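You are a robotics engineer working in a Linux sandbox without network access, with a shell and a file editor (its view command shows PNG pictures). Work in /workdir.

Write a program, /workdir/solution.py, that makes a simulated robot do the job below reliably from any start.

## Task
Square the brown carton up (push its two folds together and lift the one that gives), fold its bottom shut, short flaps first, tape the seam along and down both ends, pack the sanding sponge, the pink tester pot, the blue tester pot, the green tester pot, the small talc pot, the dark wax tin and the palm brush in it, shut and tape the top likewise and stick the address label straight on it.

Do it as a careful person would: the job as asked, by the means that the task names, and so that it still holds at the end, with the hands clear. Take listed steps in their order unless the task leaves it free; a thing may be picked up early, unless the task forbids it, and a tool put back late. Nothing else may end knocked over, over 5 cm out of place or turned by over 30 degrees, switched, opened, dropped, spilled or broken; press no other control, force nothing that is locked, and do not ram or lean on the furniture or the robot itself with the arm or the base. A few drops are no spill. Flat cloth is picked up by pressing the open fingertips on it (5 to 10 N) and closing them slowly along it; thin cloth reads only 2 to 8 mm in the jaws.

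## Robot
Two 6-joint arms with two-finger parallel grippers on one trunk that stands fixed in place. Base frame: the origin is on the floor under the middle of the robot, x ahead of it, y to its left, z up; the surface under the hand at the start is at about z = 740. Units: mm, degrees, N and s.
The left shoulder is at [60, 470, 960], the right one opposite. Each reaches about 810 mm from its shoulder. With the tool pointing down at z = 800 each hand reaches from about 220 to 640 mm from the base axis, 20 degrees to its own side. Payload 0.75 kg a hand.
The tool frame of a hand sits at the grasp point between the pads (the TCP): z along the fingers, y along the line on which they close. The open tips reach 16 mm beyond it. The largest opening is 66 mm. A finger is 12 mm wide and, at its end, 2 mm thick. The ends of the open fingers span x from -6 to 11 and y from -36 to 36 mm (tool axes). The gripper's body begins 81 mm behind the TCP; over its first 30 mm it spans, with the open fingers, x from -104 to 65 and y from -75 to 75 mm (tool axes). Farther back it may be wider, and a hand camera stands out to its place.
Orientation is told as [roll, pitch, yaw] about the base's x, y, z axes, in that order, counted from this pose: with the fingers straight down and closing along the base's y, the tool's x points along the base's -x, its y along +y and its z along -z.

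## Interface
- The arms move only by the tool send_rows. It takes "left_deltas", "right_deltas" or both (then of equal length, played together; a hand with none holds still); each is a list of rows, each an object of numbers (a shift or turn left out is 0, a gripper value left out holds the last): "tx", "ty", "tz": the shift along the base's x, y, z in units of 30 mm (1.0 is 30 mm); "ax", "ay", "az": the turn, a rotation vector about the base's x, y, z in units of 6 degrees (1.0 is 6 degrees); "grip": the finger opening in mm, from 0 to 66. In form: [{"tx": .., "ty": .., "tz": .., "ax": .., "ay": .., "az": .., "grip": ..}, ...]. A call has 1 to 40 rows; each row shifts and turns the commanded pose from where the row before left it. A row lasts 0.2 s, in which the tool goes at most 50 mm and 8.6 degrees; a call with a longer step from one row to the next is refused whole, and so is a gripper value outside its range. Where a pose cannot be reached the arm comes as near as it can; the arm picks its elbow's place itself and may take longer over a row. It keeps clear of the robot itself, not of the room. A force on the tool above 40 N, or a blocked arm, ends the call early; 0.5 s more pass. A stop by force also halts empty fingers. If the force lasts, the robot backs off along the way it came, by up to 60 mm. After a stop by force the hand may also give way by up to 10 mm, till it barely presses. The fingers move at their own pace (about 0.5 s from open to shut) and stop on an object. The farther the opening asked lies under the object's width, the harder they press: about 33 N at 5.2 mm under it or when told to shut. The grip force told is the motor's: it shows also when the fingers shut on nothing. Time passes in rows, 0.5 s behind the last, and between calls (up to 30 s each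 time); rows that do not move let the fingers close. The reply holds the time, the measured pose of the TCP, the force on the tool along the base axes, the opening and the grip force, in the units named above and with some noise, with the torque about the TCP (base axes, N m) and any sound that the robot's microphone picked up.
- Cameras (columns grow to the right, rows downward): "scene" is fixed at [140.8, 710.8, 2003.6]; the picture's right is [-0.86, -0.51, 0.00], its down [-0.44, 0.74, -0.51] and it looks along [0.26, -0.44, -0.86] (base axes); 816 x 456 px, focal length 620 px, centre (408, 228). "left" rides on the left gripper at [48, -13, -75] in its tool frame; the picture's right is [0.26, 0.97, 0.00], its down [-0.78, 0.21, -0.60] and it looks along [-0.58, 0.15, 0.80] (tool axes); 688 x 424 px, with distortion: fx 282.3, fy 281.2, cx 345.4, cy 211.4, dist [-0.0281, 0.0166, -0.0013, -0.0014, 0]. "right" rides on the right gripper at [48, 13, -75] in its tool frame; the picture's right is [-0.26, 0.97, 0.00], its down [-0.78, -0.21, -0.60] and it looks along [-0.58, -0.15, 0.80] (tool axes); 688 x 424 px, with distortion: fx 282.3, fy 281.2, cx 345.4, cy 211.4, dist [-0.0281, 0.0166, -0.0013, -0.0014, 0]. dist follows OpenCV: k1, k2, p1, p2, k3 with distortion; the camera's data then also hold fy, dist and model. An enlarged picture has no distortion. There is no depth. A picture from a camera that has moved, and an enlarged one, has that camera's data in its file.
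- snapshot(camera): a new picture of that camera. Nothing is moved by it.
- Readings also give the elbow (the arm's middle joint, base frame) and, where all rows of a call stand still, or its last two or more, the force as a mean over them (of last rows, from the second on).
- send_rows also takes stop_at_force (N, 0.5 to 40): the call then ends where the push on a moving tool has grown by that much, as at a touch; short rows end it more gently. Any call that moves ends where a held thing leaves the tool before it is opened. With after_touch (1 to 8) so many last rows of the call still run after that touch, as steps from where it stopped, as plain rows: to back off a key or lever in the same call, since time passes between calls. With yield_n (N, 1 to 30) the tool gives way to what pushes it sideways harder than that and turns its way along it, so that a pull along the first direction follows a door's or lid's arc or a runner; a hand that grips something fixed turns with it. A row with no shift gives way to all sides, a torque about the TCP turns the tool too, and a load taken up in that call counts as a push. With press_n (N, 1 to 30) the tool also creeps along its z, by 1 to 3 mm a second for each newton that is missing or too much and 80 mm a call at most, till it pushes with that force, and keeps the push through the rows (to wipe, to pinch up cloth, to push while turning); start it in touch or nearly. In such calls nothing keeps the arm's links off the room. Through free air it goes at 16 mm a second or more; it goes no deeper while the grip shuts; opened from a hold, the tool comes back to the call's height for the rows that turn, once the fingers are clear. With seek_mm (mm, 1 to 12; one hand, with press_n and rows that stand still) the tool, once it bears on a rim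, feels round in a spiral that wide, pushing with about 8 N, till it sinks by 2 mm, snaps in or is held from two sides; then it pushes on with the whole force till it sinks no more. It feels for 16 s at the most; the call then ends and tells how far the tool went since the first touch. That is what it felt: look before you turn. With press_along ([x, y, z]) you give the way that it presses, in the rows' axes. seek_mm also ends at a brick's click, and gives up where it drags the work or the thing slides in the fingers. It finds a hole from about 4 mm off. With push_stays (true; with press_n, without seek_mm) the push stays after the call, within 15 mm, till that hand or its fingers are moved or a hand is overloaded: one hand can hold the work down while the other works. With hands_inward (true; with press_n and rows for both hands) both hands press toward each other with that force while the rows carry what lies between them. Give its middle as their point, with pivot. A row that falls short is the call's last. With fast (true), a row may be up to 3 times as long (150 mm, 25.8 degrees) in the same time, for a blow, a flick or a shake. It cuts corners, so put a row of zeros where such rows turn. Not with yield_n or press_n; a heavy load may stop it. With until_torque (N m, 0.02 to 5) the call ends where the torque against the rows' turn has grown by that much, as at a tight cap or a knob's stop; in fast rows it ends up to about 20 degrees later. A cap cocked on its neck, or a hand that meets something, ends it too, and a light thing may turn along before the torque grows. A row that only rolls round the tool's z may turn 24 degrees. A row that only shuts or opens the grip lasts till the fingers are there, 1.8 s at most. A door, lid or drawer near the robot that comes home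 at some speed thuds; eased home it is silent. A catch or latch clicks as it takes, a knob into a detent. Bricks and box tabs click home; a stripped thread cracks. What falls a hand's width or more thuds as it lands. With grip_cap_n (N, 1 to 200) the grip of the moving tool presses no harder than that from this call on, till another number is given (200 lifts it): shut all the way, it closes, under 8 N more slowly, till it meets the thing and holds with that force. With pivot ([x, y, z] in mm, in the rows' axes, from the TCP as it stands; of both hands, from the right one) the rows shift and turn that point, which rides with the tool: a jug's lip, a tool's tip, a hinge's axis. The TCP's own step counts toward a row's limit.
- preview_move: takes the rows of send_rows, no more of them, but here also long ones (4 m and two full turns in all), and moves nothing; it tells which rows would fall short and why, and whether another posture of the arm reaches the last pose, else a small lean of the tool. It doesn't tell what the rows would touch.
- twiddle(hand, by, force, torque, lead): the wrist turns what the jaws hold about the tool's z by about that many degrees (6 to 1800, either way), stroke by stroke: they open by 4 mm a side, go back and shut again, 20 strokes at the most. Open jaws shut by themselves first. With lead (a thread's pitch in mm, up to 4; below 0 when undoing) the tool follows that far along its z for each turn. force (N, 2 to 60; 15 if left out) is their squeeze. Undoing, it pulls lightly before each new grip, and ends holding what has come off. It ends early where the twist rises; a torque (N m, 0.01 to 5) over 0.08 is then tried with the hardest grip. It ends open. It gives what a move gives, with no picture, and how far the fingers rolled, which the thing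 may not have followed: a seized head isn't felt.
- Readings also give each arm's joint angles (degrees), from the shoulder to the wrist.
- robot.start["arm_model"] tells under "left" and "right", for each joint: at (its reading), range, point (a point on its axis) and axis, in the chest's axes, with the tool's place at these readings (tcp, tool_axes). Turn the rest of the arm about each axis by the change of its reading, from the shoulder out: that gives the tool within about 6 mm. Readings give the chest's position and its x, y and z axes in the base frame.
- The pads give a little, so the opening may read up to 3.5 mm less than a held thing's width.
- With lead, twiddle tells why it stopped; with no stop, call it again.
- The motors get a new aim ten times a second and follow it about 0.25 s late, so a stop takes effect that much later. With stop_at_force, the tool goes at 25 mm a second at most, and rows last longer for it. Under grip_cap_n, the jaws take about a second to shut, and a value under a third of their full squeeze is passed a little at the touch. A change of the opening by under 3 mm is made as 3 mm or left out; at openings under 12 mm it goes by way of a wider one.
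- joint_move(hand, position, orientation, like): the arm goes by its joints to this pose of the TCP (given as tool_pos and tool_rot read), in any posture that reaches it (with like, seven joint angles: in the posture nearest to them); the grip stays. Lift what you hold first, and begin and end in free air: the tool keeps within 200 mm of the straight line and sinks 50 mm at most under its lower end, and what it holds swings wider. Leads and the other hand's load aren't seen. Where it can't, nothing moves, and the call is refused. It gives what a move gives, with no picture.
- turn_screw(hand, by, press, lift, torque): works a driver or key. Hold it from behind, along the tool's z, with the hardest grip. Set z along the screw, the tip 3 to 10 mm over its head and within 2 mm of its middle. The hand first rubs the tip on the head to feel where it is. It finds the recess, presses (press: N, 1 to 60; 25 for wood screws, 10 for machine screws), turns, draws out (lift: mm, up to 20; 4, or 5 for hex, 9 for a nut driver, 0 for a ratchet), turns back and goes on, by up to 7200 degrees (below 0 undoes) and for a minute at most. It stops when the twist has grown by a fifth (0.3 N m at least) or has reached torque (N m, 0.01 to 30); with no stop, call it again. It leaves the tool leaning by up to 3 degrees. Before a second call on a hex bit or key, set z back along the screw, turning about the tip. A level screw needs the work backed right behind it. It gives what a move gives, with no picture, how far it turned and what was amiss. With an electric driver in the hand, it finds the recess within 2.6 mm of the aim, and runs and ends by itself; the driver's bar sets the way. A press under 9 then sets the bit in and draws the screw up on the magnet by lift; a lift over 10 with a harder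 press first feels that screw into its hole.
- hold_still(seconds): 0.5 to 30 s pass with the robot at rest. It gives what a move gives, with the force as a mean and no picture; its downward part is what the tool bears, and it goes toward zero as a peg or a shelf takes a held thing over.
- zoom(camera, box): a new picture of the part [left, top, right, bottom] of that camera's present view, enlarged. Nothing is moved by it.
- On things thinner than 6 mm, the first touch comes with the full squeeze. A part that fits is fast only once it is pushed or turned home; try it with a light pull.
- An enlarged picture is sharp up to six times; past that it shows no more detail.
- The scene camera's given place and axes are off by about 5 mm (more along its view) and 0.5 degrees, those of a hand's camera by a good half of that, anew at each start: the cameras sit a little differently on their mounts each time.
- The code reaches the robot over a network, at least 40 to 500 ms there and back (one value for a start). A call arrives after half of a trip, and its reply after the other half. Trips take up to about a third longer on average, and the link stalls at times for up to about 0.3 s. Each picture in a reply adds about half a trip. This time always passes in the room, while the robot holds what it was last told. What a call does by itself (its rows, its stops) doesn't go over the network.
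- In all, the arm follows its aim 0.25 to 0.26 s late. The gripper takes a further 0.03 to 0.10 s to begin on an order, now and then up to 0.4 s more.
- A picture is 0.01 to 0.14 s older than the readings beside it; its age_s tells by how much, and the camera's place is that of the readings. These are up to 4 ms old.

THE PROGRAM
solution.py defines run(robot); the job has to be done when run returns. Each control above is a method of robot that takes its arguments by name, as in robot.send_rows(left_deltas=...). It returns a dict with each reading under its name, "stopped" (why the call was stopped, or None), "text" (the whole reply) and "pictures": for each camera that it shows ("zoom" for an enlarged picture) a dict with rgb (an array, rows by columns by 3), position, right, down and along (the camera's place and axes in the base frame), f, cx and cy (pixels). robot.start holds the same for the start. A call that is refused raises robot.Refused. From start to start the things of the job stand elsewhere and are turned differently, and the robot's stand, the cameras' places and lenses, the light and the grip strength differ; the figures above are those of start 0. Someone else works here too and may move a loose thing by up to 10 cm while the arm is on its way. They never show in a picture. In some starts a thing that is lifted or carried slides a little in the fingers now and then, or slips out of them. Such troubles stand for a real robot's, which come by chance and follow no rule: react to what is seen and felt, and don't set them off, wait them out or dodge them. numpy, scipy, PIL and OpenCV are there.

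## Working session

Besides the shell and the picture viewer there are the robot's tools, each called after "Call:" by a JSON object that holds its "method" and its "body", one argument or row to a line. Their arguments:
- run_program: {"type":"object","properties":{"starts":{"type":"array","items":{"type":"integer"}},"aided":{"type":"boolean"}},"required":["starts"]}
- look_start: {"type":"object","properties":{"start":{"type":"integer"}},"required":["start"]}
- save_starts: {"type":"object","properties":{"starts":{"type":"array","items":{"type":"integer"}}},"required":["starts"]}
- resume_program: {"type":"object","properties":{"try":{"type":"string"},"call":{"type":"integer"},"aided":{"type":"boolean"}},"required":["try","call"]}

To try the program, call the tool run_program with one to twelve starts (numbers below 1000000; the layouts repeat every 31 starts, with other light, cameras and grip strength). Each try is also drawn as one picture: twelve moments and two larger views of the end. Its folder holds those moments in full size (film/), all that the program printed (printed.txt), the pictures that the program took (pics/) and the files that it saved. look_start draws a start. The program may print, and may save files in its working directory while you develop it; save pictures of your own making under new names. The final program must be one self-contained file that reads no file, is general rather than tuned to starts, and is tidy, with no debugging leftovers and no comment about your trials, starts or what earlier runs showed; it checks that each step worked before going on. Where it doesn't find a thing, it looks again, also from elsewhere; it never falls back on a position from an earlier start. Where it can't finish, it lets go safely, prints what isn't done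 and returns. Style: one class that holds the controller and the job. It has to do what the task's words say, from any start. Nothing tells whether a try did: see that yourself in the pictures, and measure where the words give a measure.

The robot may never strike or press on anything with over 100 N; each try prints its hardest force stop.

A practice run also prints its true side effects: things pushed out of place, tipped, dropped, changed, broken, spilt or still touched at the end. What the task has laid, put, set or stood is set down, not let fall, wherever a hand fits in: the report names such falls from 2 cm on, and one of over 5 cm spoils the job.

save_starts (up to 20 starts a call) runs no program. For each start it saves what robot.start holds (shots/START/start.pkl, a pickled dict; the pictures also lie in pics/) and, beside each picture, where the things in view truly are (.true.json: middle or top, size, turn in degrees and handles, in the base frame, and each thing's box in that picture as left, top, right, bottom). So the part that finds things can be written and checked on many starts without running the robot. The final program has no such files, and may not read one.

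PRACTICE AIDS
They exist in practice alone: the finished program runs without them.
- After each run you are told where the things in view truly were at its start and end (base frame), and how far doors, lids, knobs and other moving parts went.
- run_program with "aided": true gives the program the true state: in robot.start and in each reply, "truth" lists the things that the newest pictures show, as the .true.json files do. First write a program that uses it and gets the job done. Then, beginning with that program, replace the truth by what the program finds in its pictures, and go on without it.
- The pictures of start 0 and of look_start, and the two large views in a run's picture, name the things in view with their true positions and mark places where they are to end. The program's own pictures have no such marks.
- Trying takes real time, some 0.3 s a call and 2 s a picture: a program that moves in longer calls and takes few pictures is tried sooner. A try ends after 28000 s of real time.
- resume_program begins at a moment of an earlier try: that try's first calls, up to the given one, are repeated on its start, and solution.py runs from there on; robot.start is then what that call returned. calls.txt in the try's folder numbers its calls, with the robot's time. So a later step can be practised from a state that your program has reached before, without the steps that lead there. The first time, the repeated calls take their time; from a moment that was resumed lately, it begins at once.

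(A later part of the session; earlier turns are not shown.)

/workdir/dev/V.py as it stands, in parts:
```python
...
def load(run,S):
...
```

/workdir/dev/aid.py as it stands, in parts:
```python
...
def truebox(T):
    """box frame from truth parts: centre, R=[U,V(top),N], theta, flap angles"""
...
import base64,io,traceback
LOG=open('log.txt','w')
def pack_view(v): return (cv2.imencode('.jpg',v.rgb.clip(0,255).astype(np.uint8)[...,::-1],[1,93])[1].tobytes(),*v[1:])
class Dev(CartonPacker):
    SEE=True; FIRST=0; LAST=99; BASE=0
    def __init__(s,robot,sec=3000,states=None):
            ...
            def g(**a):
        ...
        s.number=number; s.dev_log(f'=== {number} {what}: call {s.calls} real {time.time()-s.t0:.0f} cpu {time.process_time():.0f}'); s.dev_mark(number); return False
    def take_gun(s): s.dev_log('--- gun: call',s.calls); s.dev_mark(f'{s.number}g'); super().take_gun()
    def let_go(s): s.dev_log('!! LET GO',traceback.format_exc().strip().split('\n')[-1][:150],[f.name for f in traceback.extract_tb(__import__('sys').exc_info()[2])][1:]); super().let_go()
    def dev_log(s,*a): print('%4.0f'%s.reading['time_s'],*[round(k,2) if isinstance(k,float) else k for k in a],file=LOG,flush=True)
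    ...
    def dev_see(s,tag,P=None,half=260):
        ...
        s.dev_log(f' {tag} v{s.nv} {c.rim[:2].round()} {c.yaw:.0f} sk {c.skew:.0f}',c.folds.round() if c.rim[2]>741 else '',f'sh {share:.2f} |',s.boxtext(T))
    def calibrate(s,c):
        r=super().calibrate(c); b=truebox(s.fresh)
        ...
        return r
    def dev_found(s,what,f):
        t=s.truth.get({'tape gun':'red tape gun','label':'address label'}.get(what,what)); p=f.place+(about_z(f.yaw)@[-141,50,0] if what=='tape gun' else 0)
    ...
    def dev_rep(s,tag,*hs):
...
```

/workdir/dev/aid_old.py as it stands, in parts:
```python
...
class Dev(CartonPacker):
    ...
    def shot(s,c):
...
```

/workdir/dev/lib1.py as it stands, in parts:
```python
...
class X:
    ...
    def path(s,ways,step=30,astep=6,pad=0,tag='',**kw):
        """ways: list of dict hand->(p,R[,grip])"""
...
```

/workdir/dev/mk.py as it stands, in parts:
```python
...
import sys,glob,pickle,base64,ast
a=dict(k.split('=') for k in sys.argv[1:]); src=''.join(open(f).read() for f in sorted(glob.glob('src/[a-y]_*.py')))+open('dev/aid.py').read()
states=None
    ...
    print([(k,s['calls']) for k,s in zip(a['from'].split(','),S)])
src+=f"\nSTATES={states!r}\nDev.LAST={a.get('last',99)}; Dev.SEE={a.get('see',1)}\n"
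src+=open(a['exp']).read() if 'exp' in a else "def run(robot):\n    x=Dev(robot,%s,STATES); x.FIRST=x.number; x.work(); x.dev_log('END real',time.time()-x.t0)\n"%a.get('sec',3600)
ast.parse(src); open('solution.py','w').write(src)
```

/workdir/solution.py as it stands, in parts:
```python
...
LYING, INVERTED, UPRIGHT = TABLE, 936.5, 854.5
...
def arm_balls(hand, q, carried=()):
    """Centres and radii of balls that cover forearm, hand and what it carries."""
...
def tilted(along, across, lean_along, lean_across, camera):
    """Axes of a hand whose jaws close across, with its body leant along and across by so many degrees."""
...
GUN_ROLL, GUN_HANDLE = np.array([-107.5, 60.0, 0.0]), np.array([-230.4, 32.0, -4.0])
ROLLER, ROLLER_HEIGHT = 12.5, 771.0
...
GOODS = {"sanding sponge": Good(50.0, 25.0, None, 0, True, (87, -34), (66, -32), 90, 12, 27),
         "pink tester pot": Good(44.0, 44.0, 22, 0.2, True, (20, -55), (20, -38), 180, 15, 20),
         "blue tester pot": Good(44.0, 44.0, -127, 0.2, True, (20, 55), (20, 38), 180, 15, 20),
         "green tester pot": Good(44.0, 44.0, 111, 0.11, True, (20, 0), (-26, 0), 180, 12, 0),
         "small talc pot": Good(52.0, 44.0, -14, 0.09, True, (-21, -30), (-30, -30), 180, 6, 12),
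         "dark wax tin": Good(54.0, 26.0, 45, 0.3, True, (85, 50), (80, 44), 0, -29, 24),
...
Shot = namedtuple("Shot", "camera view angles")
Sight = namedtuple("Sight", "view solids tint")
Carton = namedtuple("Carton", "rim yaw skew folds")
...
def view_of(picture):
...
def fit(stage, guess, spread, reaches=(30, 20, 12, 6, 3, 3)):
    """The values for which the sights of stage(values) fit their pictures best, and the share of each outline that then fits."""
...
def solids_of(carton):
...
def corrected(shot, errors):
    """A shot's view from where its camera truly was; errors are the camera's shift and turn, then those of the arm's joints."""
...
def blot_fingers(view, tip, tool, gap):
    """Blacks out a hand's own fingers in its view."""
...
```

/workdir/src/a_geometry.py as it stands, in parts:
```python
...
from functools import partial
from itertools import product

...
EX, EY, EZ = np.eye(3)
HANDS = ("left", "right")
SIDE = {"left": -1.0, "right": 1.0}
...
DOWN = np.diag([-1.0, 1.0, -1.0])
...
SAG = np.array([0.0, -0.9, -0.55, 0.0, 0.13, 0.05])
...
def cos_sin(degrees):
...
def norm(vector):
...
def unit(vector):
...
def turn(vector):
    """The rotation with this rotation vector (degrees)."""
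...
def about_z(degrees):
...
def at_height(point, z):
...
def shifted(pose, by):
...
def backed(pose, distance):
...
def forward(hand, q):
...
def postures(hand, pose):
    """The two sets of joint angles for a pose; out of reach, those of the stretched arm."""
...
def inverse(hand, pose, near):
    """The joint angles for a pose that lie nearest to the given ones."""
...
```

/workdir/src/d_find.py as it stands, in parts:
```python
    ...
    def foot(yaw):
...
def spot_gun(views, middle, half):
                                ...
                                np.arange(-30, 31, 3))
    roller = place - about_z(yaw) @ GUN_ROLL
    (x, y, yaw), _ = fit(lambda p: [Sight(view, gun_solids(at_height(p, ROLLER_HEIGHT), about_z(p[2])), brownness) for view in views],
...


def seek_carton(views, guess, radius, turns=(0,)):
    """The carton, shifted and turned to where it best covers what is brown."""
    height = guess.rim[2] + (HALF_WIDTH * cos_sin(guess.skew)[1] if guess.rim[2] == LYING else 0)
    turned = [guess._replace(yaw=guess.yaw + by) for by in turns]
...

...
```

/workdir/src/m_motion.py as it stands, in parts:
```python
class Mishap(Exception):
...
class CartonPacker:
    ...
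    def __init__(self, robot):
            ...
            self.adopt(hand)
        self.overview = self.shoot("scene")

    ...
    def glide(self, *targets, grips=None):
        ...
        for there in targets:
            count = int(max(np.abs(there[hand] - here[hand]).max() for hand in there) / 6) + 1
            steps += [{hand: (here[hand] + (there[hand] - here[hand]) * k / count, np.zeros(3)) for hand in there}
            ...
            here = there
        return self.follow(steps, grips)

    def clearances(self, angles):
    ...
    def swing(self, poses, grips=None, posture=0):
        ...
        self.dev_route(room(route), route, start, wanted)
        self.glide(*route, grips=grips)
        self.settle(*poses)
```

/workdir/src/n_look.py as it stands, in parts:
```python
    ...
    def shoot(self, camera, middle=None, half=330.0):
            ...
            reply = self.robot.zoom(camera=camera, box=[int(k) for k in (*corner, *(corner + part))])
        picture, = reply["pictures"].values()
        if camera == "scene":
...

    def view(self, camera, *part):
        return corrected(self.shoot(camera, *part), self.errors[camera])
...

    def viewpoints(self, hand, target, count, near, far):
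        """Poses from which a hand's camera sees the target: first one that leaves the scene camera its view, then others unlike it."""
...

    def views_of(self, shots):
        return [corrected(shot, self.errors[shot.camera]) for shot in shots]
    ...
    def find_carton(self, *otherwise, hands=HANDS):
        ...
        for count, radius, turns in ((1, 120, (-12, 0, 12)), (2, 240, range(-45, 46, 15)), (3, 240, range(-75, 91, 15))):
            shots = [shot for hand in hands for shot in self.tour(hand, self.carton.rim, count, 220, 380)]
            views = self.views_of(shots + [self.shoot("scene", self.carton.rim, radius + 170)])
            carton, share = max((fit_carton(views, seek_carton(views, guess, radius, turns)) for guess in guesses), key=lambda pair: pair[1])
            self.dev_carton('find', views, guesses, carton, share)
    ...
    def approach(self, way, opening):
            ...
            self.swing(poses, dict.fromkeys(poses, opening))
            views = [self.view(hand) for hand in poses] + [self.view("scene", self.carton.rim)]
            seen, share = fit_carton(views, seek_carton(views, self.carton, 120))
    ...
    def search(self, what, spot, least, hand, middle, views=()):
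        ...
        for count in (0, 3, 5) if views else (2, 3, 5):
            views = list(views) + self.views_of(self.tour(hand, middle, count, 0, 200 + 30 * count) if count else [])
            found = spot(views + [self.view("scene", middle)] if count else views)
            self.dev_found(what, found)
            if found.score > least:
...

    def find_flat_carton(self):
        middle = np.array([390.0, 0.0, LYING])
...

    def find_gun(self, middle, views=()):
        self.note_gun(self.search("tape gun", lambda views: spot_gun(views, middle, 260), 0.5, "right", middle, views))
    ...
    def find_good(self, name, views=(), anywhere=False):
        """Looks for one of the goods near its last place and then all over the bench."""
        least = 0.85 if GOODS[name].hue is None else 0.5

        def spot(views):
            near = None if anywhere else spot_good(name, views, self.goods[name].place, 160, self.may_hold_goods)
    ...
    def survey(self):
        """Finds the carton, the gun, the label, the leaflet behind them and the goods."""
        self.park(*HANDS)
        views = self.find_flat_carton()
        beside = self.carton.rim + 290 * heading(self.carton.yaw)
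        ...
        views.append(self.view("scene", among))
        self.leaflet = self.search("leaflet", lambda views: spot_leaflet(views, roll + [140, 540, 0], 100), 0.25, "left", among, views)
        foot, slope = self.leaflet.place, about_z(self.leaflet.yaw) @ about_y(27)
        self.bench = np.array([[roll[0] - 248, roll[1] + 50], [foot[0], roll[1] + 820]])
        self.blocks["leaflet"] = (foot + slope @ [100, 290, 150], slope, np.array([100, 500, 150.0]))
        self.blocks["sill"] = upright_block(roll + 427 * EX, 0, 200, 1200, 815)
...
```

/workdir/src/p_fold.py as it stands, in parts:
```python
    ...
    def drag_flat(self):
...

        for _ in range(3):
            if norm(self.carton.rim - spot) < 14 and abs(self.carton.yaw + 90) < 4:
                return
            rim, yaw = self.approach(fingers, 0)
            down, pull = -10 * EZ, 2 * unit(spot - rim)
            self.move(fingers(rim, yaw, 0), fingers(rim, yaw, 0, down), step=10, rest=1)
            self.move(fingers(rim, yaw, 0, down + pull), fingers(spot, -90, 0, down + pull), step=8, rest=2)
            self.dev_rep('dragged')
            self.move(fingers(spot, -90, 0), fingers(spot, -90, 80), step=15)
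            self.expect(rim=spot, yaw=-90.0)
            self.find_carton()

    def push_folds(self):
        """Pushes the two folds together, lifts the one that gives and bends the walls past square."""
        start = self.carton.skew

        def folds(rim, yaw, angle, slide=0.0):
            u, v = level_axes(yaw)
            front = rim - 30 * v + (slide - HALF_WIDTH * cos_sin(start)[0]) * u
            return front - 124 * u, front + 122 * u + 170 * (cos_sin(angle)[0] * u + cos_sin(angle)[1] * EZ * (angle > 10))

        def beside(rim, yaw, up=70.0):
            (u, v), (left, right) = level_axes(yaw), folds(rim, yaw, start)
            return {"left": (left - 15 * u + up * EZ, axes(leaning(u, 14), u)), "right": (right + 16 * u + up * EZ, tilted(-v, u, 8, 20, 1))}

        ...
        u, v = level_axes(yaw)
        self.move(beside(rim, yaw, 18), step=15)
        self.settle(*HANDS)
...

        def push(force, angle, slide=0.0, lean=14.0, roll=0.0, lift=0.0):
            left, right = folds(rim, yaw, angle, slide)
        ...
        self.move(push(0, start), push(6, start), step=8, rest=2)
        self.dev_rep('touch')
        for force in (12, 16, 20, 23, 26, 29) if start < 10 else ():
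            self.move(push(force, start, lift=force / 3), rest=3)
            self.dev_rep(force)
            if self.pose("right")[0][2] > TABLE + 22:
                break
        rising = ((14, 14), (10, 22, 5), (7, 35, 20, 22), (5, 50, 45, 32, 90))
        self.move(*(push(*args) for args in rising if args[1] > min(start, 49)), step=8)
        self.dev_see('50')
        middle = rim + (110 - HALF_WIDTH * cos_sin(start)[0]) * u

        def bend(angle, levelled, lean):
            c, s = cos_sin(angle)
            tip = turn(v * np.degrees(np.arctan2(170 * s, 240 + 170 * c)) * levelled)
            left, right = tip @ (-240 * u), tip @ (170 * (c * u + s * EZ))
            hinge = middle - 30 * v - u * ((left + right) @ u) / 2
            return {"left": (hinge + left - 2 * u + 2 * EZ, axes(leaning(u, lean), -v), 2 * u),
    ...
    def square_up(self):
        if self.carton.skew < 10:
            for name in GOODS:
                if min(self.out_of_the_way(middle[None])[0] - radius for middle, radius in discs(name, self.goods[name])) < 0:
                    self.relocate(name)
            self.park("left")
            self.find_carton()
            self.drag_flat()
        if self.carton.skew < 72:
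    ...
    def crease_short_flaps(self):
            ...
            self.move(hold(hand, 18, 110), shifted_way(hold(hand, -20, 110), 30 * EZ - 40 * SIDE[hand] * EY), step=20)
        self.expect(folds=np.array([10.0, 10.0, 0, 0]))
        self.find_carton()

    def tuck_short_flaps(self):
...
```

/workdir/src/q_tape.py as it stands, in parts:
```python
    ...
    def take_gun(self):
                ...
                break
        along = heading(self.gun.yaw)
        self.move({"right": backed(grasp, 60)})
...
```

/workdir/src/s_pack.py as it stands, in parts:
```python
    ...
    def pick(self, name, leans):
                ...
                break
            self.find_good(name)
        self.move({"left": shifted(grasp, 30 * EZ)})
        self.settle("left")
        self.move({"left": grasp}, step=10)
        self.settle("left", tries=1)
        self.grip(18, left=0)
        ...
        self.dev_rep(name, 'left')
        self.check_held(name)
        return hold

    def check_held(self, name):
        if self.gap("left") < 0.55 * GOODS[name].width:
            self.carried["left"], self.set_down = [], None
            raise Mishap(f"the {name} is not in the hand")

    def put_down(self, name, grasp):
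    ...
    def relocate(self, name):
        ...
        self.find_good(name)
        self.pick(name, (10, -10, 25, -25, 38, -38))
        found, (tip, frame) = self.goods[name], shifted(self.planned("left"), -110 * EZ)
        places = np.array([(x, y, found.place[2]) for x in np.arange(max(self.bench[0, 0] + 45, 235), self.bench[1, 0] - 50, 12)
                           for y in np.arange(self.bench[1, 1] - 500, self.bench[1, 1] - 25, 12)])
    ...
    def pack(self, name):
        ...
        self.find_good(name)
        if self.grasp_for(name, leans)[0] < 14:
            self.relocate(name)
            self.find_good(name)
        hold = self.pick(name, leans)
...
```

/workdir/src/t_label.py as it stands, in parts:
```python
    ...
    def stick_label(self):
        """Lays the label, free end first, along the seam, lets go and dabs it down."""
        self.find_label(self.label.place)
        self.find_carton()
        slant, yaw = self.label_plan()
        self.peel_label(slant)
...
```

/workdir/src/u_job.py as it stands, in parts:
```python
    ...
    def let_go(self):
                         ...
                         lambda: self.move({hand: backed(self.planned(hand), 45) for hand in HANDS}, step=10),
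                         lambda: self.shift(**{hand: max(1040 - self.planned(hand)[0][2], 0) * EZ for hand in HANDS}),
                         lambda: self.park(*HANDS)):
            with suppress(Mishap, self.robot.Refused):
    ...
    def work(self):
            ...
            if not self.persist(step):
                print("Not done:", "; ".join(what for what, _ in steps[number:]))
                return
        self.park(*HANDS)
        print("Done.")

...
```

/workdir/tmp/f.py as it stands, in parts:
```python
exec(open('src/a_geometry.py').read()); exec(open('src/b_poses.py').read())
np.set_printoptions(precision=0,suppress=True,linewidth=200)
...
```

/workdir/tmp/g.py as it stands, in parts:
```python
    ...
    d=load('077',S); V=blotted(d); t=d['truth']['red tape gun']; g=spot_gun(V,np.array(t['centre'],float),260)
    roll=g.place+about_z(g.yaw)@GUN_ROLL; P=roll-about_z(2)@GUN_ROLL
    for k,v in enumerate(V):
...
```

View /workdir/tmp/m.png

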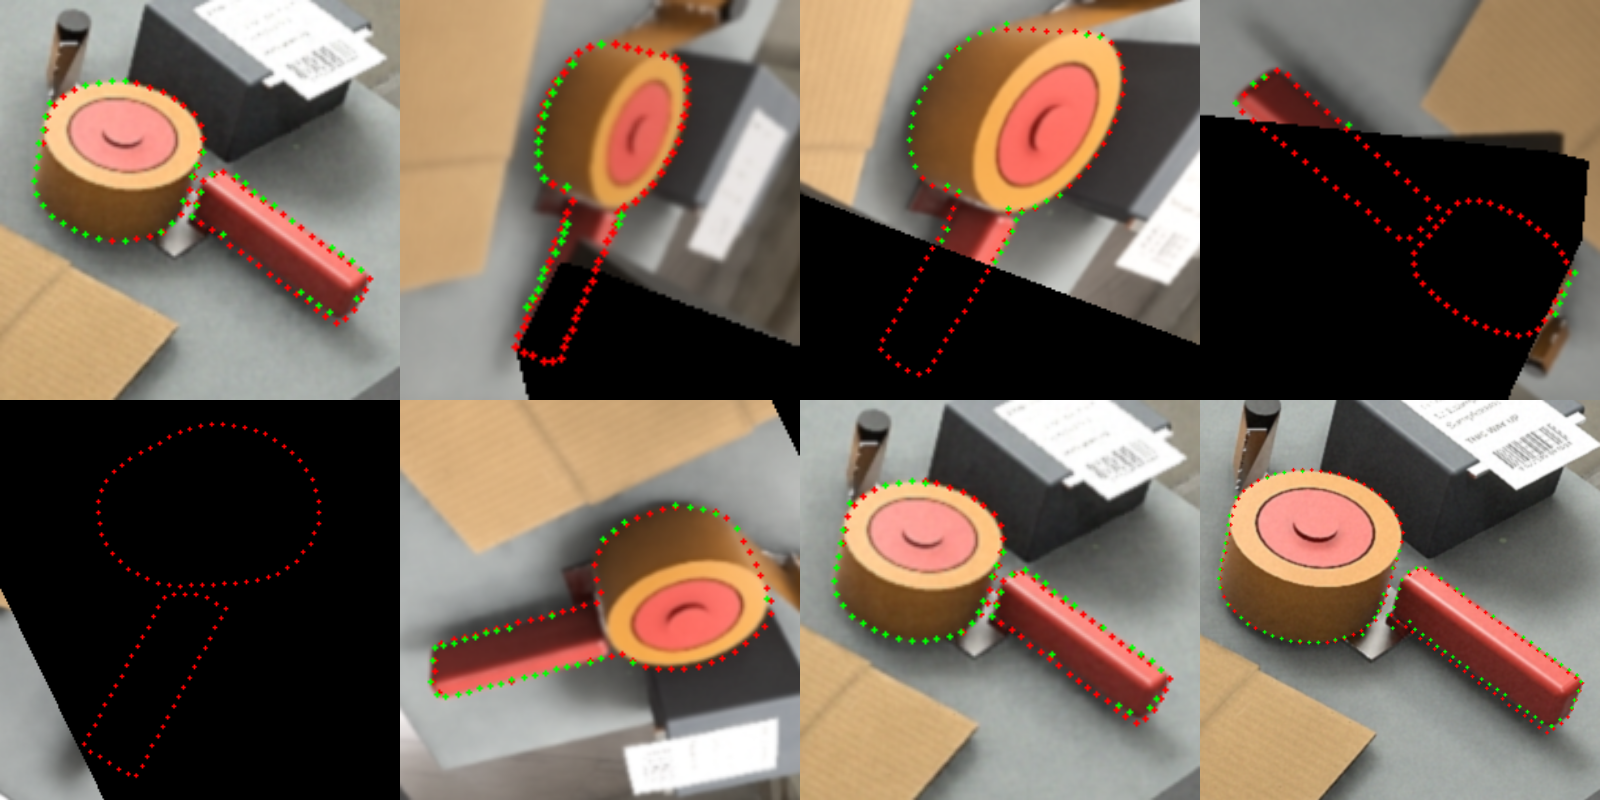

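```bash
cd /workdir; python3 - <<'E'
def sub(f,a,b):
    s=open(f).read(); assert a in s,(f,a); open(f,'w').write(s.replace(a,b))
def span(f,a,b,new):
    s=open(f).read(); i=s.index(a); j=s.index(b,i) if b else len(s); open(f,'w').write(s[:i]+new+s[j:])
f='src/d_find.py'
span(f,'    roller = place - about_z(yaw) @ GUN_ROLL','\n\ndef seek_carton','''    return fit_gun(views, place, yaw)._replace(score=score)


def fit_gun(views, roll, yaw):
    def roller(p):
        return at_height(p, ROLLER_HEIGHT) - about_z(p[2]) @ GUN_ROLL

    def stage(p):
        return [Sight(view, gun_solids(roller(p), about_z(p[2])), brownness) for view in views]

    values, shares = max((fit(stage, [*roll[:2], yaw + by], [8, 8, 5], (14, 10, 6, 3, 3)) for by in (-8, 0, 8)), key=lambda pair: pair[1].sum())
    return Found(roller(values), values[2], shares.max())
''')
f='src/m_motion.py'
sub(f,"        self.glide(*route, grips=grips)\n        self.settle(*poses)\n","        self.glide(*route, grips=grips)\n")
sub(f,"for hand in there) / 6) + 1","for hand in there) / 7.5) + 1")
sub(f,"        return self.follow(steps, grips)\n","        return self.follow(steps, grips, rest=1)\n")
sub(f,'self.overview = self.shoot("scene")','self.overview = self.shot_in(robot.start, "scene")')
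f='src/n_look.py'
span(f,'        picture, = reply["pictures"].values()','    def view(self','''        return self.shot_in(reply, camera)

    def shot_in(self, reply, camera):
        view = view_of(reply["pictures"]["zoom" if "zoom" in reply["pictures"] else camera])
        if camera == "scene":
            return Shot(camera, view, None)
        angles = self.read_angles(camera, reply)
        return Shot(camera, blot_fingers(view, *forward(camera, angles), self.gap(camera)), angles)

''')
span(f,'    def viewpoints(self','    def views_of','''    def viewpoints(self, hand, target, count, near=0, far=260, border=None, sides=(135, 180, 225)):
        """Poses, on a hand's side of a border, from which its camera sees the target: one that leaves the scene camera its view, and others unlike it."""
        eyes = [np.array([x, -SIDE[hand] * y, z]) for x in (270, 340, 410) for y in range(-50, 701, 60) for z in (1030, 1120)]
        poses, angles, aside, ray = [], [], [], unit(self.overview.view.eye - target)
        for pose in (viewing(hand, eye, target, heading(side)) for eye in eyes if near <= norm((eye - target)[:2]) < far for side in sides):
            q = postures(hand, pose)[0]
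            centres, radii = arm_balls(hand, q)
            apart = border is None or (SIDE[hand] * (border - centres[:, 1]) - radii).min() > 10
            if q[4] > 30 and apart and self.ease(hand, [pose], 0, ("goods",) if border is None else ("goods", "arm")) > 30:
                poses.append(pose)
                angles.append(q)
                aside.append(np.linalg.norm(np.cross(centres - target, ray), axis=1).min())
        if not poses:
            return []
        angles = np.array(angles)
        chosen, weighted = [np.argmax(np.minimum(aside, 200) - np.abs(angles[:, 3:6:2]).sum(axis=1))], angles * [2, 2, 1, 1, 1, 0.5]
        while len(chosen) < count:
            chosen.append(np.argmax(np.linalg.norm(weighted[:, None] - weighted[chosen], axis=2).min(axis=1)))
        order = min(permutations(chosen), key=lambda order: np.abs(np.diff([self.goal[hand], *angles[list(order)]], axis=0)).max(axis=1).sum())
        return [poses[k] for k in order]

    def tour(self, **viewpoints):
        """Pictures by the hands' cameras from their viewpoints."""
        shots = []
        for k in range(max(map(len, viewpoints.values()))):
            poses = {hand: own[k] for hand, own in viewpoints.items() if k < len(own)}
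            self.swing(poses, dict.fromkeys(poses, 66))
            shots += [self.shoot(hand) for hand in poses]
        return shots

''')
sub(f,'''            shots = [shot for hand in hands for shot in self.tour(hand, self.carton.rim, count, 220, 380)]
            views = self.views_of(shots + [self.shoot("scene", self.carton.rim, radius + 170)])
''','''            rim = self.carton.rim
            shots = self.tour(**{hand: self.viewpoints(hand, rim, count, 220, 380, rim[1] if len(hands) > 1 else None) for hand in hands})
            views = self.views_of(shots + [self.shoot("scene", rim, radius + 170)])
''')
sub(f,'''views = [self.view(hand) for hand in poses] + [self.view("scene", self.carton.rim)]''','''views = [self.view(hand) for hand in poses]''')
sub(f,'''            views = list(views) + self.views_of(self.tour(hand, middle, count, 0, 200 + 30 * count) if count else [])
            found = spot(views + [self.view("scene", middle)] if count else views)
''','''            if count:
                views = [*views, *self.views_of(self.tour(**{hand: self.viewpoints(hand, middle, count, 0, 200 + 30 * count)})), self.view("scene", middle)]
            found = spot(views)
''')
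span(f,'    def find_flat_carton','    def find_gun','''    def look_round(self):
        """Pictures of the flat carton by both hands, and of what lies to either side of it."""
        middle, round_about = self.carton.rim, range(0, 360, 45)
        beside, among = middle + [60, -370, 50], middle + [0, 360, 0]
        self.park("right")
        shots = self.tour(left=self.viewpoints("left", middle, 6, 0, 300, middle[1] - 140, round_about),
                          right=self.viewpoints("right", beside, 4, 0, 220, middle[1] - 140))
        self.swing({"left": self.viewpoints("left", among, 1, 0, 260, middle[1] + 200)[0]})
        shots += self.tour(left=self.viewpoints("left", among, 4, 0, 260, middle[1] + 140),
                           right=self.viewpoints("right", middle, 6, 0, 300, middle[1] + 140, round_about))
        self.park(*HANDS)
        return shots + [self.shoot("scene", middle, 480)]

    def calibrate(self, shots):
        """Finds the errors of joints and cameras from pictures of the flat carton; tells whether they agree."""
        carton = seek_carton(self.views_of(shots), self.carton, 120, (-10, -5, 0, 5, 10))

        def errors(values):
            return dict(zip(("scene", *HANDS), np.split(values[3:], [6, 18])))

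        def lying(values):
            return carton._replace(rim=at_height(values, LYING), yaw=values[2])

        def stage(values):
            solids = solids_of(lying(values))
            return [Sight(corrected(shot, errors(values)[shot.camera]), solids, brownness) for shot in shots]

        arm = [2.0] * 3 + [0.3] * 3 + [1.0, 0.6, 0.7, 3.0, 2.0, 2.0]
        values, shares = fit(stage, [*carton.rim[:2], carton.yaw] + [0] * 30, [15, 15, 3] + [5] * 3 + [0.5] * 3 + arm * 2,
                             (60, 50, 40, 30, 20, 12, 6, 3, 3))
        self.dev_calibration(shots, values, shares)
        self.expect(lying(values))
        if any(sum(share > 0.2 for shot, share in zip(shots, shares) if shot.camera == hand) < 4 for hand in HANDS):
            return False
        for hand in HANDS:
            self.goal[hand] = self.goal[hand] + errors(values)[hand][6:] - self.errors[hand][6:]
        self.errors = errors(values)
        return True

''')
span(f,'        least = 0.85 if GOODS','        def spot(views)','''        least = 0.85 if GOODS[name].hue is None else 0.5 if GOODS[name].banded else 0.4

''')
span(f,'        self.park(*HANDS)\n        views = self.find_flat_carton()','        self.leaflet = self.search','''        views = self.views_of([self.shot_in(self.robot.start, camera) for camera in self.errors])
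        self.expect(self.carton or seek_carton(views, Carton(np.array([390.0, 0.0, LYING]), -90.0, 2.0, np.zeros(4)), 200, range(-30, 41, 10)))
        self.dev_log('rough', self.carton)
        shots = self.look_round()
        if not self.calibrate(shots):
            raise Mishap("the flat carton is not to be seen")
        views = self.views_of(shots)
        self.find_gun(self.carton.rim + 290 * heading(self.carton.yaw), views)
        roll = self.blocks["roll"][0]
        above = [view for view in views if norm((view.eye - roll - [30, -150, 0])[:2]) < 270]
        self.find_label(roll + [30, -150, 75], above)
        among = roll + [-50, 640, 0]
''')
sub(f,'''        self.bench = np.array([[roll[0] - 248, roll[1] + 50], [foot[0], roll[1] + 820]])
''','''        self.bench = np.array([[roll[0] - 248, roll[1] + 50], [foot[0] + 25, roll[1] + 820]])
''')
sub('src/s_pack.py','self.bench[1, 0] - 50, 12)','self.bench[1, 0] - 75, 12)')
sub('src/a_geometry.py','import product','import permutations, product')

f='src/p_fold.py'
span(f,'            down, pull = -10','            self.dev_rep','''            pull = 2 * unit(spot - rim)
            self.move(fingers(rim, yaw, 8), step=15)
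            self.settle(*HANDS, tries=1)
            self.move(*[fingers(rim, yaw, 8)] * 5, fingers(rim, yaw, 8, pull), fingers(spot, -90, 8, pull), step=6, rest=2, press_n=4, press_along=[0, 0, -1])
''')
sub(f,"            self.move(fingers(spot, -90, 0), fingers(spot, -90, 80), step=15)","            self.move(fingers(spot, -90, 80), step=15)")
sub(f,"< 14 and abs(self.carton.yaw + 90) < 4","< 16 and abs(self.carton.yaw + 90) < 5")
sub(f,"cos_sin(angle)[1] * EZ * (angle > 10))","cos_sin(angle)[1] * EZ * (angle > 3))")
sub(f,"        start = self.carton.skew\n","        start = self.carton.skew if self.carton.skew > 6 else 2.0\n")
sub(f,"tilted(-v, u, 8, 20, 1)","tilted(-v, u, 8, 10, 1)")
span(f,'        self.move(beside(rim, yaw, 18), step=15)','        def push(force','''        self.move(beside(rim, yaw, 14), step=15)
        self.settle(*HANDS)
        self.move(beside(rim, yaw, 1), step=4)

''')
span(f,"        self.dev_rep('touch')","        self.dev_see('50')",'''        self.dev_rep('touch')
        if start < 10:
            span = norm(self.pose("left")[0] - self.pose("right")[0])
            self.move(push(16, start), push(20, 5, lift=4), push(22, 10, lift=4), step=5, rest=4)
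            self.dev_rep(22)
            self.dev_see('10')
            for force in (20, 23, 25):
                self.move(push(force, 20, lift=2), step=5, rest=3)
                self.dev_rep(force)
                if norm(self.pose("left")[0] - self.pose("right")[0]) < span - 4:
                    break
            else:
                self.move(push(10, 5), step=8)
                raise Mishap("neither fold gives")
        self.move(*(push(*args) for args in ((12, 24, 5), (8, 35, 20, 22), (5, 50, 45, 32, 90)) if args[1] > min(start, 49)), step=8)
''')
sub(f,'''            self.park("left")
            self.find_carton()
            self.drag_flat()''','''            self.drag_flat()''')
sub(f,"        if self.carton.skew < 10:\n","        if self.carton.skew < 6:\n")
sub(f,'''        self.expect(folds=np.array([10.0, 10.0, 0, 0]))
        self.find_carton()
''','''        self.expect(folds=np.array([10.0, 10.0, 0, 0]))
        self.find_carton()
''')
f='src/q_tape.py'
span(f,'        for _ in range(3):\n            before','        along = heading(self.gun.yaw)','''        for _ in range(3):
            grasp = self.on_gun(self.gun.place, about_z(self.gun.yaw))
            self.swing({"right": shifted(backed(grasp, 70), 70 * EZ)}, {"right": 46})
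            seen = fit_gun([self.view("right"), self.view("scene", grasp[0], 200)], self.blocks["roll"][0], self.gun.yaw)
            self.dev_found('tape gun', seen)
            if seen.score > 0.35 and norm(seen.place - self.gun.place) < 25:
                self.note_gun(seen)
                break
            self.find_gun(self.blocks["roll"][0])
        grasp = self.on_gun(self.gun.place, about_z(self.gun.yaw))
''')
f='src/s_pack.py'
span(f,'        for _ in range(3):\n            _, grasp','        self.move({"left": grasp}, step=10)','''        for _ in range(3):
            _, grasp = self.grasp_for(name, leans)
            self.swing({"left": backed(shifted(grasp, 40 * EZ), 40)}, {"left": 66})
            self.move({"left": shifted(grasp, 42 * EZ)})
            seen = spot_good(name, [self.view("left")], self.goods[name].place, 60, self.may_hold_goods)
            self.dev_found(name, seen)
            if norm(seen.place - self.goods[name].place) < 18 and seen.score > 0.35:
                break
            self.shift(left=50 * EZ)
            self.find_good(name)
        else:
            raise Mishap(f"the {name} is not where it seems to be")
        if good.banded:
            grasp = shifted(grasp, seen.place - self.goods[name].place)
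            self.goods[name] = self.goods[name]._replace(place=seen.place)
        self.move({"left": shifted(grasp, 27 * EZ)})
        self.settle("left")
''')
sub(f,'''        self.find_good(name)
        self.pick(name, (10''','''        self.pick(name, (10''')
sub(f,'''        self.find_good(name)
        if self.grasp_for(name, leans)[0] < 14:
            self.relocate(name)
            self.find_good(name)
''','''        if self.grasp_for(name, leans)[0] < 14:
            self.relocate(name)
''')
sub(f,'''        self.check_held(name)
        return hold''','''        self.check_held(name)
        return hold''')
sub(f,'''            self.carried["left"], self.set_down = [], None
            raise Mishap(f"the {name} is not in the hand")''','''            self.carried["left"], self.set_down = [], None
            self.find_good(name)
            raise Mishap(f"the {name} is not in the hand")''')
f='src/u_job.py'
sub(f,''' * EZ for hand in HANDS}),
                         lambda: self.park(*HANDS)):''',''' * EZ for hand in HANDS})):''')
sub(f,'''                print("Not done:", "; ".join(what for what, _ in steps[number:]))
                return
        self.park(*HANDS)
        print("Done.")''','''                print("Not done:", "; ".join(what for what, _ in steps[number:]))
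                break
        with suppress(Mishap, self.robot.Refused):
            self.park(*HANDS)''')
sub('src/t_label.py','        self.find_label(self.label.place)\n        self.find_carton()\n','        self.find_label(self.label.place)\n')
f='dev/aid.py'
span(f,'    def calibrate(s,c):','    def dev_found','''    def dev_calibration(s,shots,values,shares):
        b=truebox(s.truth); pickle.dump([(k.camera,pack_view(k.view),k.angles) for k in shots],open('cal.pkl','wb'))
        if b: s.off=at_height(values[:3]-b[0],0)
        s.dev_log('cal',values[:3],'off',s.off[:2],'L',values[15:21],'R',values[27:],''.join(str(min(9,int(k*10))) for k in shares))
''')
sub(f,"LOG=open('log.txt','w')","LOG=open('log.txt','w'); _print=print\ndef print(*a,**k): _print(*a,**k) if 'file' in k else _print(*[str(b)[:40] for b in a])")
sub(f,"    def take_gun(s):","    def push_folds(s): s.dev_log('--- push: call',s.calls); s.dev_mark(f'{s.number}p'); super().push_folds()\n    def persist(s,step):\n        if s.reading['time_s']>s.CAP: return False\n        return super().persist(step)\n    def take_gun(s):")
sub(f,"SEE=True;","SEE=True; CAP=1e9; fails=0;")
sub(f,"[1:]); super().let_go()","[1:]); super().let_go(); s.fails+=1; assert s.fails<s.MAXFAIL,'too many troubles'")
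sub('dev/mk.py',"Dev.SEE={a.get('see',1)}","Dev.SEE={a.get('see',1)}; Dev.MAXFAIL={a.get('fails',3)}")
sub('dev/mk.py','''x.FIRST=x.number; x.work(); x.dev_log''','''x.FIRST=x.number\\n    try: x.work()\\n    except Exception: x.dev_log(traceback.format_exc()[-700:])\\n    x.dev_log''')
E
python3 tmp/g.py; sed -i 's/    roll=g.place/    print(g); roll=g.place/' tmp/g.py; python3 tmp/g.py
cat > dev/fake.py <<'E'
"""dry run with a kinematic robot and perfect 'vision': catches code errors, limits, route problems, and counts sim time"""
import sys,os; sys.path.insert(0,'dev'); S=int(sys.argv[1]); import pickle
start=pickle.load(open(f'shots/{S}/start.pkl','rb')); ns={}; sys.argv=['x']; exec(open('tmp/plan.py').read().split("if __name__")[0],ns); p0=ns['P'](S)
src=open('solution.py').read(); os.makedirs('tmp/fake',exist_ok=True); os.chdir('tmp/fake'); G={}; exec(src,G); globals().update(G)
class Fake:
    Refused=KeyboardInterrupt
    def __init__(s):
        s.q={h:np.delete(start[h+'_joint angles'],2) for h in HANDS}; s.cmd={h:forward(h,s.q[h]+SAG) for h in HANDS}; s.g=dict.fromkeys(HANDS,66); s.t=0; s.start={**s.r(),'pictures':start['pictures']}
    def r(s,st=None):
        d=dict(text='heard: rip, rip, rip',time_s=round(s.t,1),stopped=st)
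        for h in HANDS:
            q=s.q[h]; p,R=forward(h,q); d[h+'_tool_pos']=p-R[:,2]*16; d[h+'_tool_rot']=Rotation.from_matrix(R@DOWN).as_euler('xyz',degrees=True); d[h+'_joint angles']=np.insert(q,2,0); d[h+'_finger_gap']=s.g[h]; d[h+'_contact_force']=[0,0,0]
        return d
    def send_rows(s,**k):
        for h in HANDS:
            assert len(k.get(h+'_deltas',[]))<=40
            for r in k.get(h+'_deltas',[]):
                assert norm([r[a] for a in('tx','ty','tz')])*30<=50 and norm([r[a] for a in('ax','ay','az')])*6<=8.6 and 0<=r.get('grip',0)<=66
                p,R=s.cmd[h]; R2=turn([6*r.get(a,0) for a in('ax','ay','az')])@R; p=p-R[:,2]*16+np.array([30*r.get(a,0) for a in('tx','ty','tz')])+R2[:,2]*16; s.cmd[h]=(p,R2); s.q[h]=inverse(h,s.cmd[h],s.q[h]+SAG)-SAG
                if 'grip' in r:
                    import inspect; names=[f.function for f in inspect.stack(0)]; s.g[h]=max(45 if 'pick' in names else 18 if 'take_gun' in names else 3,r['grip'])
        s.t+=.8+.2*len(k.get('left_deltas') or k.get('right_deltas')); return s.r()
    def hold_still(s,seconds): s.t+=seconds; return s.r()
    def snapshot(s,camera): s.t+=.3; return {**s.r(),'pictures':{camera:start['pictures'][camera]}}
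    def zoom(s,camera,box): assert box[0]>=0 and box[2]<=816 and box[3]<=456; return {**s.r(),'pictures':{'zoom':start['pictures'][camera]}}
G['seek_carton']=lambda v,g,*a:Carton(*p0.carton) if X.carton is None else g
G['fit_carton']=lambda v,g:(g,.5)
G['fit']=lambda st,g,sp,r=0:(st(np.array(g,float)),(np.array(g,float),np.full(30,.5)))[1]
G['spot_gun']=G['fit_gun']=lambda *a:Found(*p0.gun); G['spot_label']=lambda *a:Found(*p0.label); G['spot_leaflet']=lambda *a:Found(*p0.leaflet)
G['spot_good']=lambda n,*a:Found(*X.goods.get(n,p0.goods.get(n,(np.array([400,500,783.]),0,1))))
class D(Dev):
    SEE=0; MAXFAIL=2
    def keep(s,*a,**k): pass
    def dev_mark(s,*a): pass
    def dev_calibration(s,*a): pass
    def dev_log(s,*a):
        if str(a[0]).startswith(('===','  !!','!!','tilt','relo','tap','label')): G['_print']('%4.0f'%s.reading['time_s'],*a) if not str(a[0]).startswith('===') else G['_print'](s.reading['time_s'],a[0][4:14],end='; ')
    def pose(s,h): return s.planned(h)
X=D(Fake(),900); X.work(); G['_print']('END',X.reading['time_s'],'calls',X.calls,'pics',X.npic,'cpu',time.process_time())
E
python3 dev/mk.py; for s in 0 19; do timeout 250 python3 dev/fake.py $s 2>&1 | cut -c1-420 | tail -32; done
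```

```text
Found(place=array([ 564.09, -417.43,  771.  ]), yaw=np.float64(2.7684569482037413), score=0.9774894714355469)
Found(place=array([ 653.26, -271.54,  771.  ]), yaw=np.float64(1.8363741910638214), score=0.990181565284729)
0 0 find the; 91.1 1 square t;  103 relocate sanding sponge [517. 231. 765.] [533.5 249.2 765. ] 27.557979871381416
 123 relocate palm brush [426. 249. 783.] [341.5 237.2 783. ] 37.73688265328548
194.2 2 stand it;  194 tilt 36 10.877543677977748
224.2 3 crease t;  244   !! limit right [ 64.   59.7  17.  -42.3 122.6  39.4] ['persist', 'persist', 'crease_short_flaps', 'move']
257.8 4 shut and;  308 taping spot 420 -50 -35 30.61223509784173
 308   !! limit left [ 38.5  47.4  17.   15.9 102.4 -46.3] ['shut_long_flaps', 'approach', 'swing', 'glide']
 451 taped True ['rip', 'rip', 'rip', 'rip', 'rip', 'rip', 'rip', 'rip', 'rip', 'rip', 'rip', 'rip', 'rip', 'rip', 'rip', 'rip', 'rip', 'rip', 'rip', 'rip', 'rip', 'rip', 'rip', 'rip', 'rip', 'rip', 'rip', 'rip', 'rip', 'rip', 'rip', 'rip', 'rip', 'rip', 'rip', 'rip', 'rip', 'rip', 'rip', 'rip', 'rip', 'rip', 'rip', 'rip', 'rip', 'rip', 'rip', 'rip', 'rip', 'rip', 'rip', 'rip', 'rip', 'rip', 'rip', 'rip', 'rip', 'rip
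457.4 5 turn the; 500.2 6 spread t; 543.0 7 pack the; 578.4 8 pack the; 610.2 9 pack the; 640.2 10 pack th; 671.8 11 pack th; 702.4 12 pack th; 736.2 13 pack th; 771.6 14 make ro; 790.7 15 shut an;  842 taping spot 420 -90 -40 4.561935979545865
 990 taped True ['rip', 'rip', 'rip', 'rip', 'rip', 'rip', 'rip', 'rip', 'rip', 'rip', 'rip', 'rip', 'rip', 'rip', 'rip', 'rip', 'rip', 'rip', 'rip', 'rip', 'rip', 'rip', 'rip', 'rip', 'rip', 'rip', 'rip', 'rip', 'rip', 'rip', 'rip', 'rip', 'rip', 'rip', 'rip', 'rip', 'rip', 'rip', 'rip', 'rip', 'rip', 'rip', 'rip', 'rip', 'rip', 'rip', 'rip', 'rip', 'rip', 'rip', 'rip', 'rip', 'rip', 'rip', 'rip', 'rip', 'rip', 'rip
996.7 16 stick t; 1005 label plan (-15, -40.0) 21.574122748519926
1034   !! limit left [56.6 61.6 17.   0.  76.5 59.1] ['persist', 'stick_label', 'swing', 'glide']
1037   !! limit left [56.6 62.1 17.   0.  75.9 59.1] ['persist', 'persist', 'stick_label', 'move']
1057   !! limit left [56.6 67.  17.   0.  71.  59.1] ['persist', 'persist', 'stick_label', 'move']
1080   !! limit left [54.4 65.2 17.   0.  72.8 57. ] ['persist', 'persist', 'stick_label', 'move']
1084   !! limit left [54.8 65.3 17.  -0.  72.7 57.4] ['persist', 'persist', 'stick_label', 'move']
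END 1105.5 calls 480 pics 119 cpu 7.52248449
0 0 find the; 94.5 1 square t;  107 relocate sanding sponge [485. 250. 765.] [403.  465.2 765. ] 38.84832899522731
 132 relocate pink tester pot [224. 267. 784.] [319.  525.2 784. ] 34.80712917159519
 155 relocate dark wax tin [324. 304. 766.] [247.  477.2 766. ] 28.566240617940643
237.1 2 stand it;  237 tilt 52 -29.542706720115348
 247   !! limit right [ 32.2  53.   30.2  49.6 128.2  43.2] ['persist', 'persist', 'stand', 'move']
 253   !! limit right [ 32.2  52.8  31.4  49.  127.6  42.3] ['persist', 'stand', 'lower_carton', 'move']
266.1 3 crease t;  286   !! limit right [ 66.3  60.5  17.  -44.  125.4  39.5] ['persist', 'persist', 'crease_short_flaps', 'move']
298.9 4 shut and;  348 taping spot 360 -20 -30 23.616623488767857
 495 taped True ['rip', 'rip', 'rip', 'rip', 'rip', 'rip', 'rip', 'rip', 'rip', 'rip', 'rip', 'rip', 'rip', 'rip', 'rip', 'rip', 'rip', 'rip', 'rip', 'rip', 'rip', 'rip', 'rip', 'rip', 'rip', 'rip', 'rip', 'rip', 'rip', 'rip', 'rip', 'rip', 'rip', 'rip', 'rip', 'rip', 'rip', 'rip', 'rip', 'rip', 'rip', 'rip', 'rip', 'rip', 'rip', 'rip', 'rip', 'rip', 'rip', 'rip', 'rip', 'rip', 'rip', 'rip', 'rip', 'rip', 'rip', 'rip
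502.5 5 turn the; 545.3 6 spread t; 588.7 7 pack the; 630.3 8 pack the; 663.5 9 pack the; 703.5 10 pack th;  704   !! limit left [ 38.1  71.6  17.   31.3  68.9 -57.4] ['relocate', 'pick', 'swing', 'glide']
 707   !! limit left [ 39.9  74.3  17.   31.2  65.6 -57.4] ['pack', 'relocate', 'pick', 'move']
 708   !! limit left [ 39.9  75.7  17.   31.6  64.4 -58.2] ['pack', 'relocate', 'pick', 'move']
 709   !! limit left [ 39.9  78.2  17.   32.2  62.3 -59.6] ['pack', 'relocate', 'pick', 'move']
 712   !! limit left [ 39.9  75.3  18.5  31.9  63.4 -58.8] ['relocate', 'pick', 'shift', 'move']
 714 relocate green tester pot [542. -66. 784.] [403.  441.2 784. ] 38.39691340707041
763.4 11 pack th;  775 relocate small talc pot [223. 360. 784.] [403.  477.2 784. ] 38.84620964685945
813.7 12 pack th; 847.1 13 pack th; 882.9 14 make ro; 900.6 15 shut an;  949 taping spot 420 -90 -40 4.561935979545865
1096 taped True ['rip', 'rip', 'rip', 'rip', 'rip', 'rip', 'rip', 'rip', 'rip', 'rip', 'rip', 'rip', 'rip', 'rip', 'rip', 'rip', 'rip', 'rip', 'rip', 'rip', 'rip', 'rip', 'rip', 'rip', 'rip', 'rip', 'rip', 'rip', 'rip', 'rip', 'rip', 'rip', 'rip', 'rip', 'rip', 'rip', 'rip', 'rip', 'rip', 'rip', 'rip', 'rip', 'rip', 'rip', 'rip', 'rip', 'rip', 'rip', 'rip', 'rip', 'rip', 'rip', 'rip', 'rip', 'rip', 'rip', 'rip', 'rip
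1103.0 16 stick t; 1111 label plan (45, 140.0) -29.317020609530232
1176   !! limit left [56.7 65.1 17.   0.  72.9 59.2] ['persist', 'persist', 'stick_label', 'move']
1180   !! limit left [56.1 65.5 17.   0.  72.5 58.7] ['persist', 'persist', 'stick_label', 'move']
1185   !! limit left [55.9 65.9 17.  -0.  72.1 58.5] ['persist', 'persist', 'stick_label', 'move']
1189   !! limit left [58.  65.7 17.  -0.  72.3 60.5] ['persist', 'persist', 'stick_label', 'move']
1207   !! limit left [54.5 65.1 17.   0.  72.9 57.1] ['persist', 'persist', 'stick_label', 'move']
1211   !! limit left [53.7 63.9 17.   0.  74.2 56.4] ['persist', 'stick_label', 'shift', 'move']
END 1219.0 calls 519 pics 122 cpu 8.064515742
```

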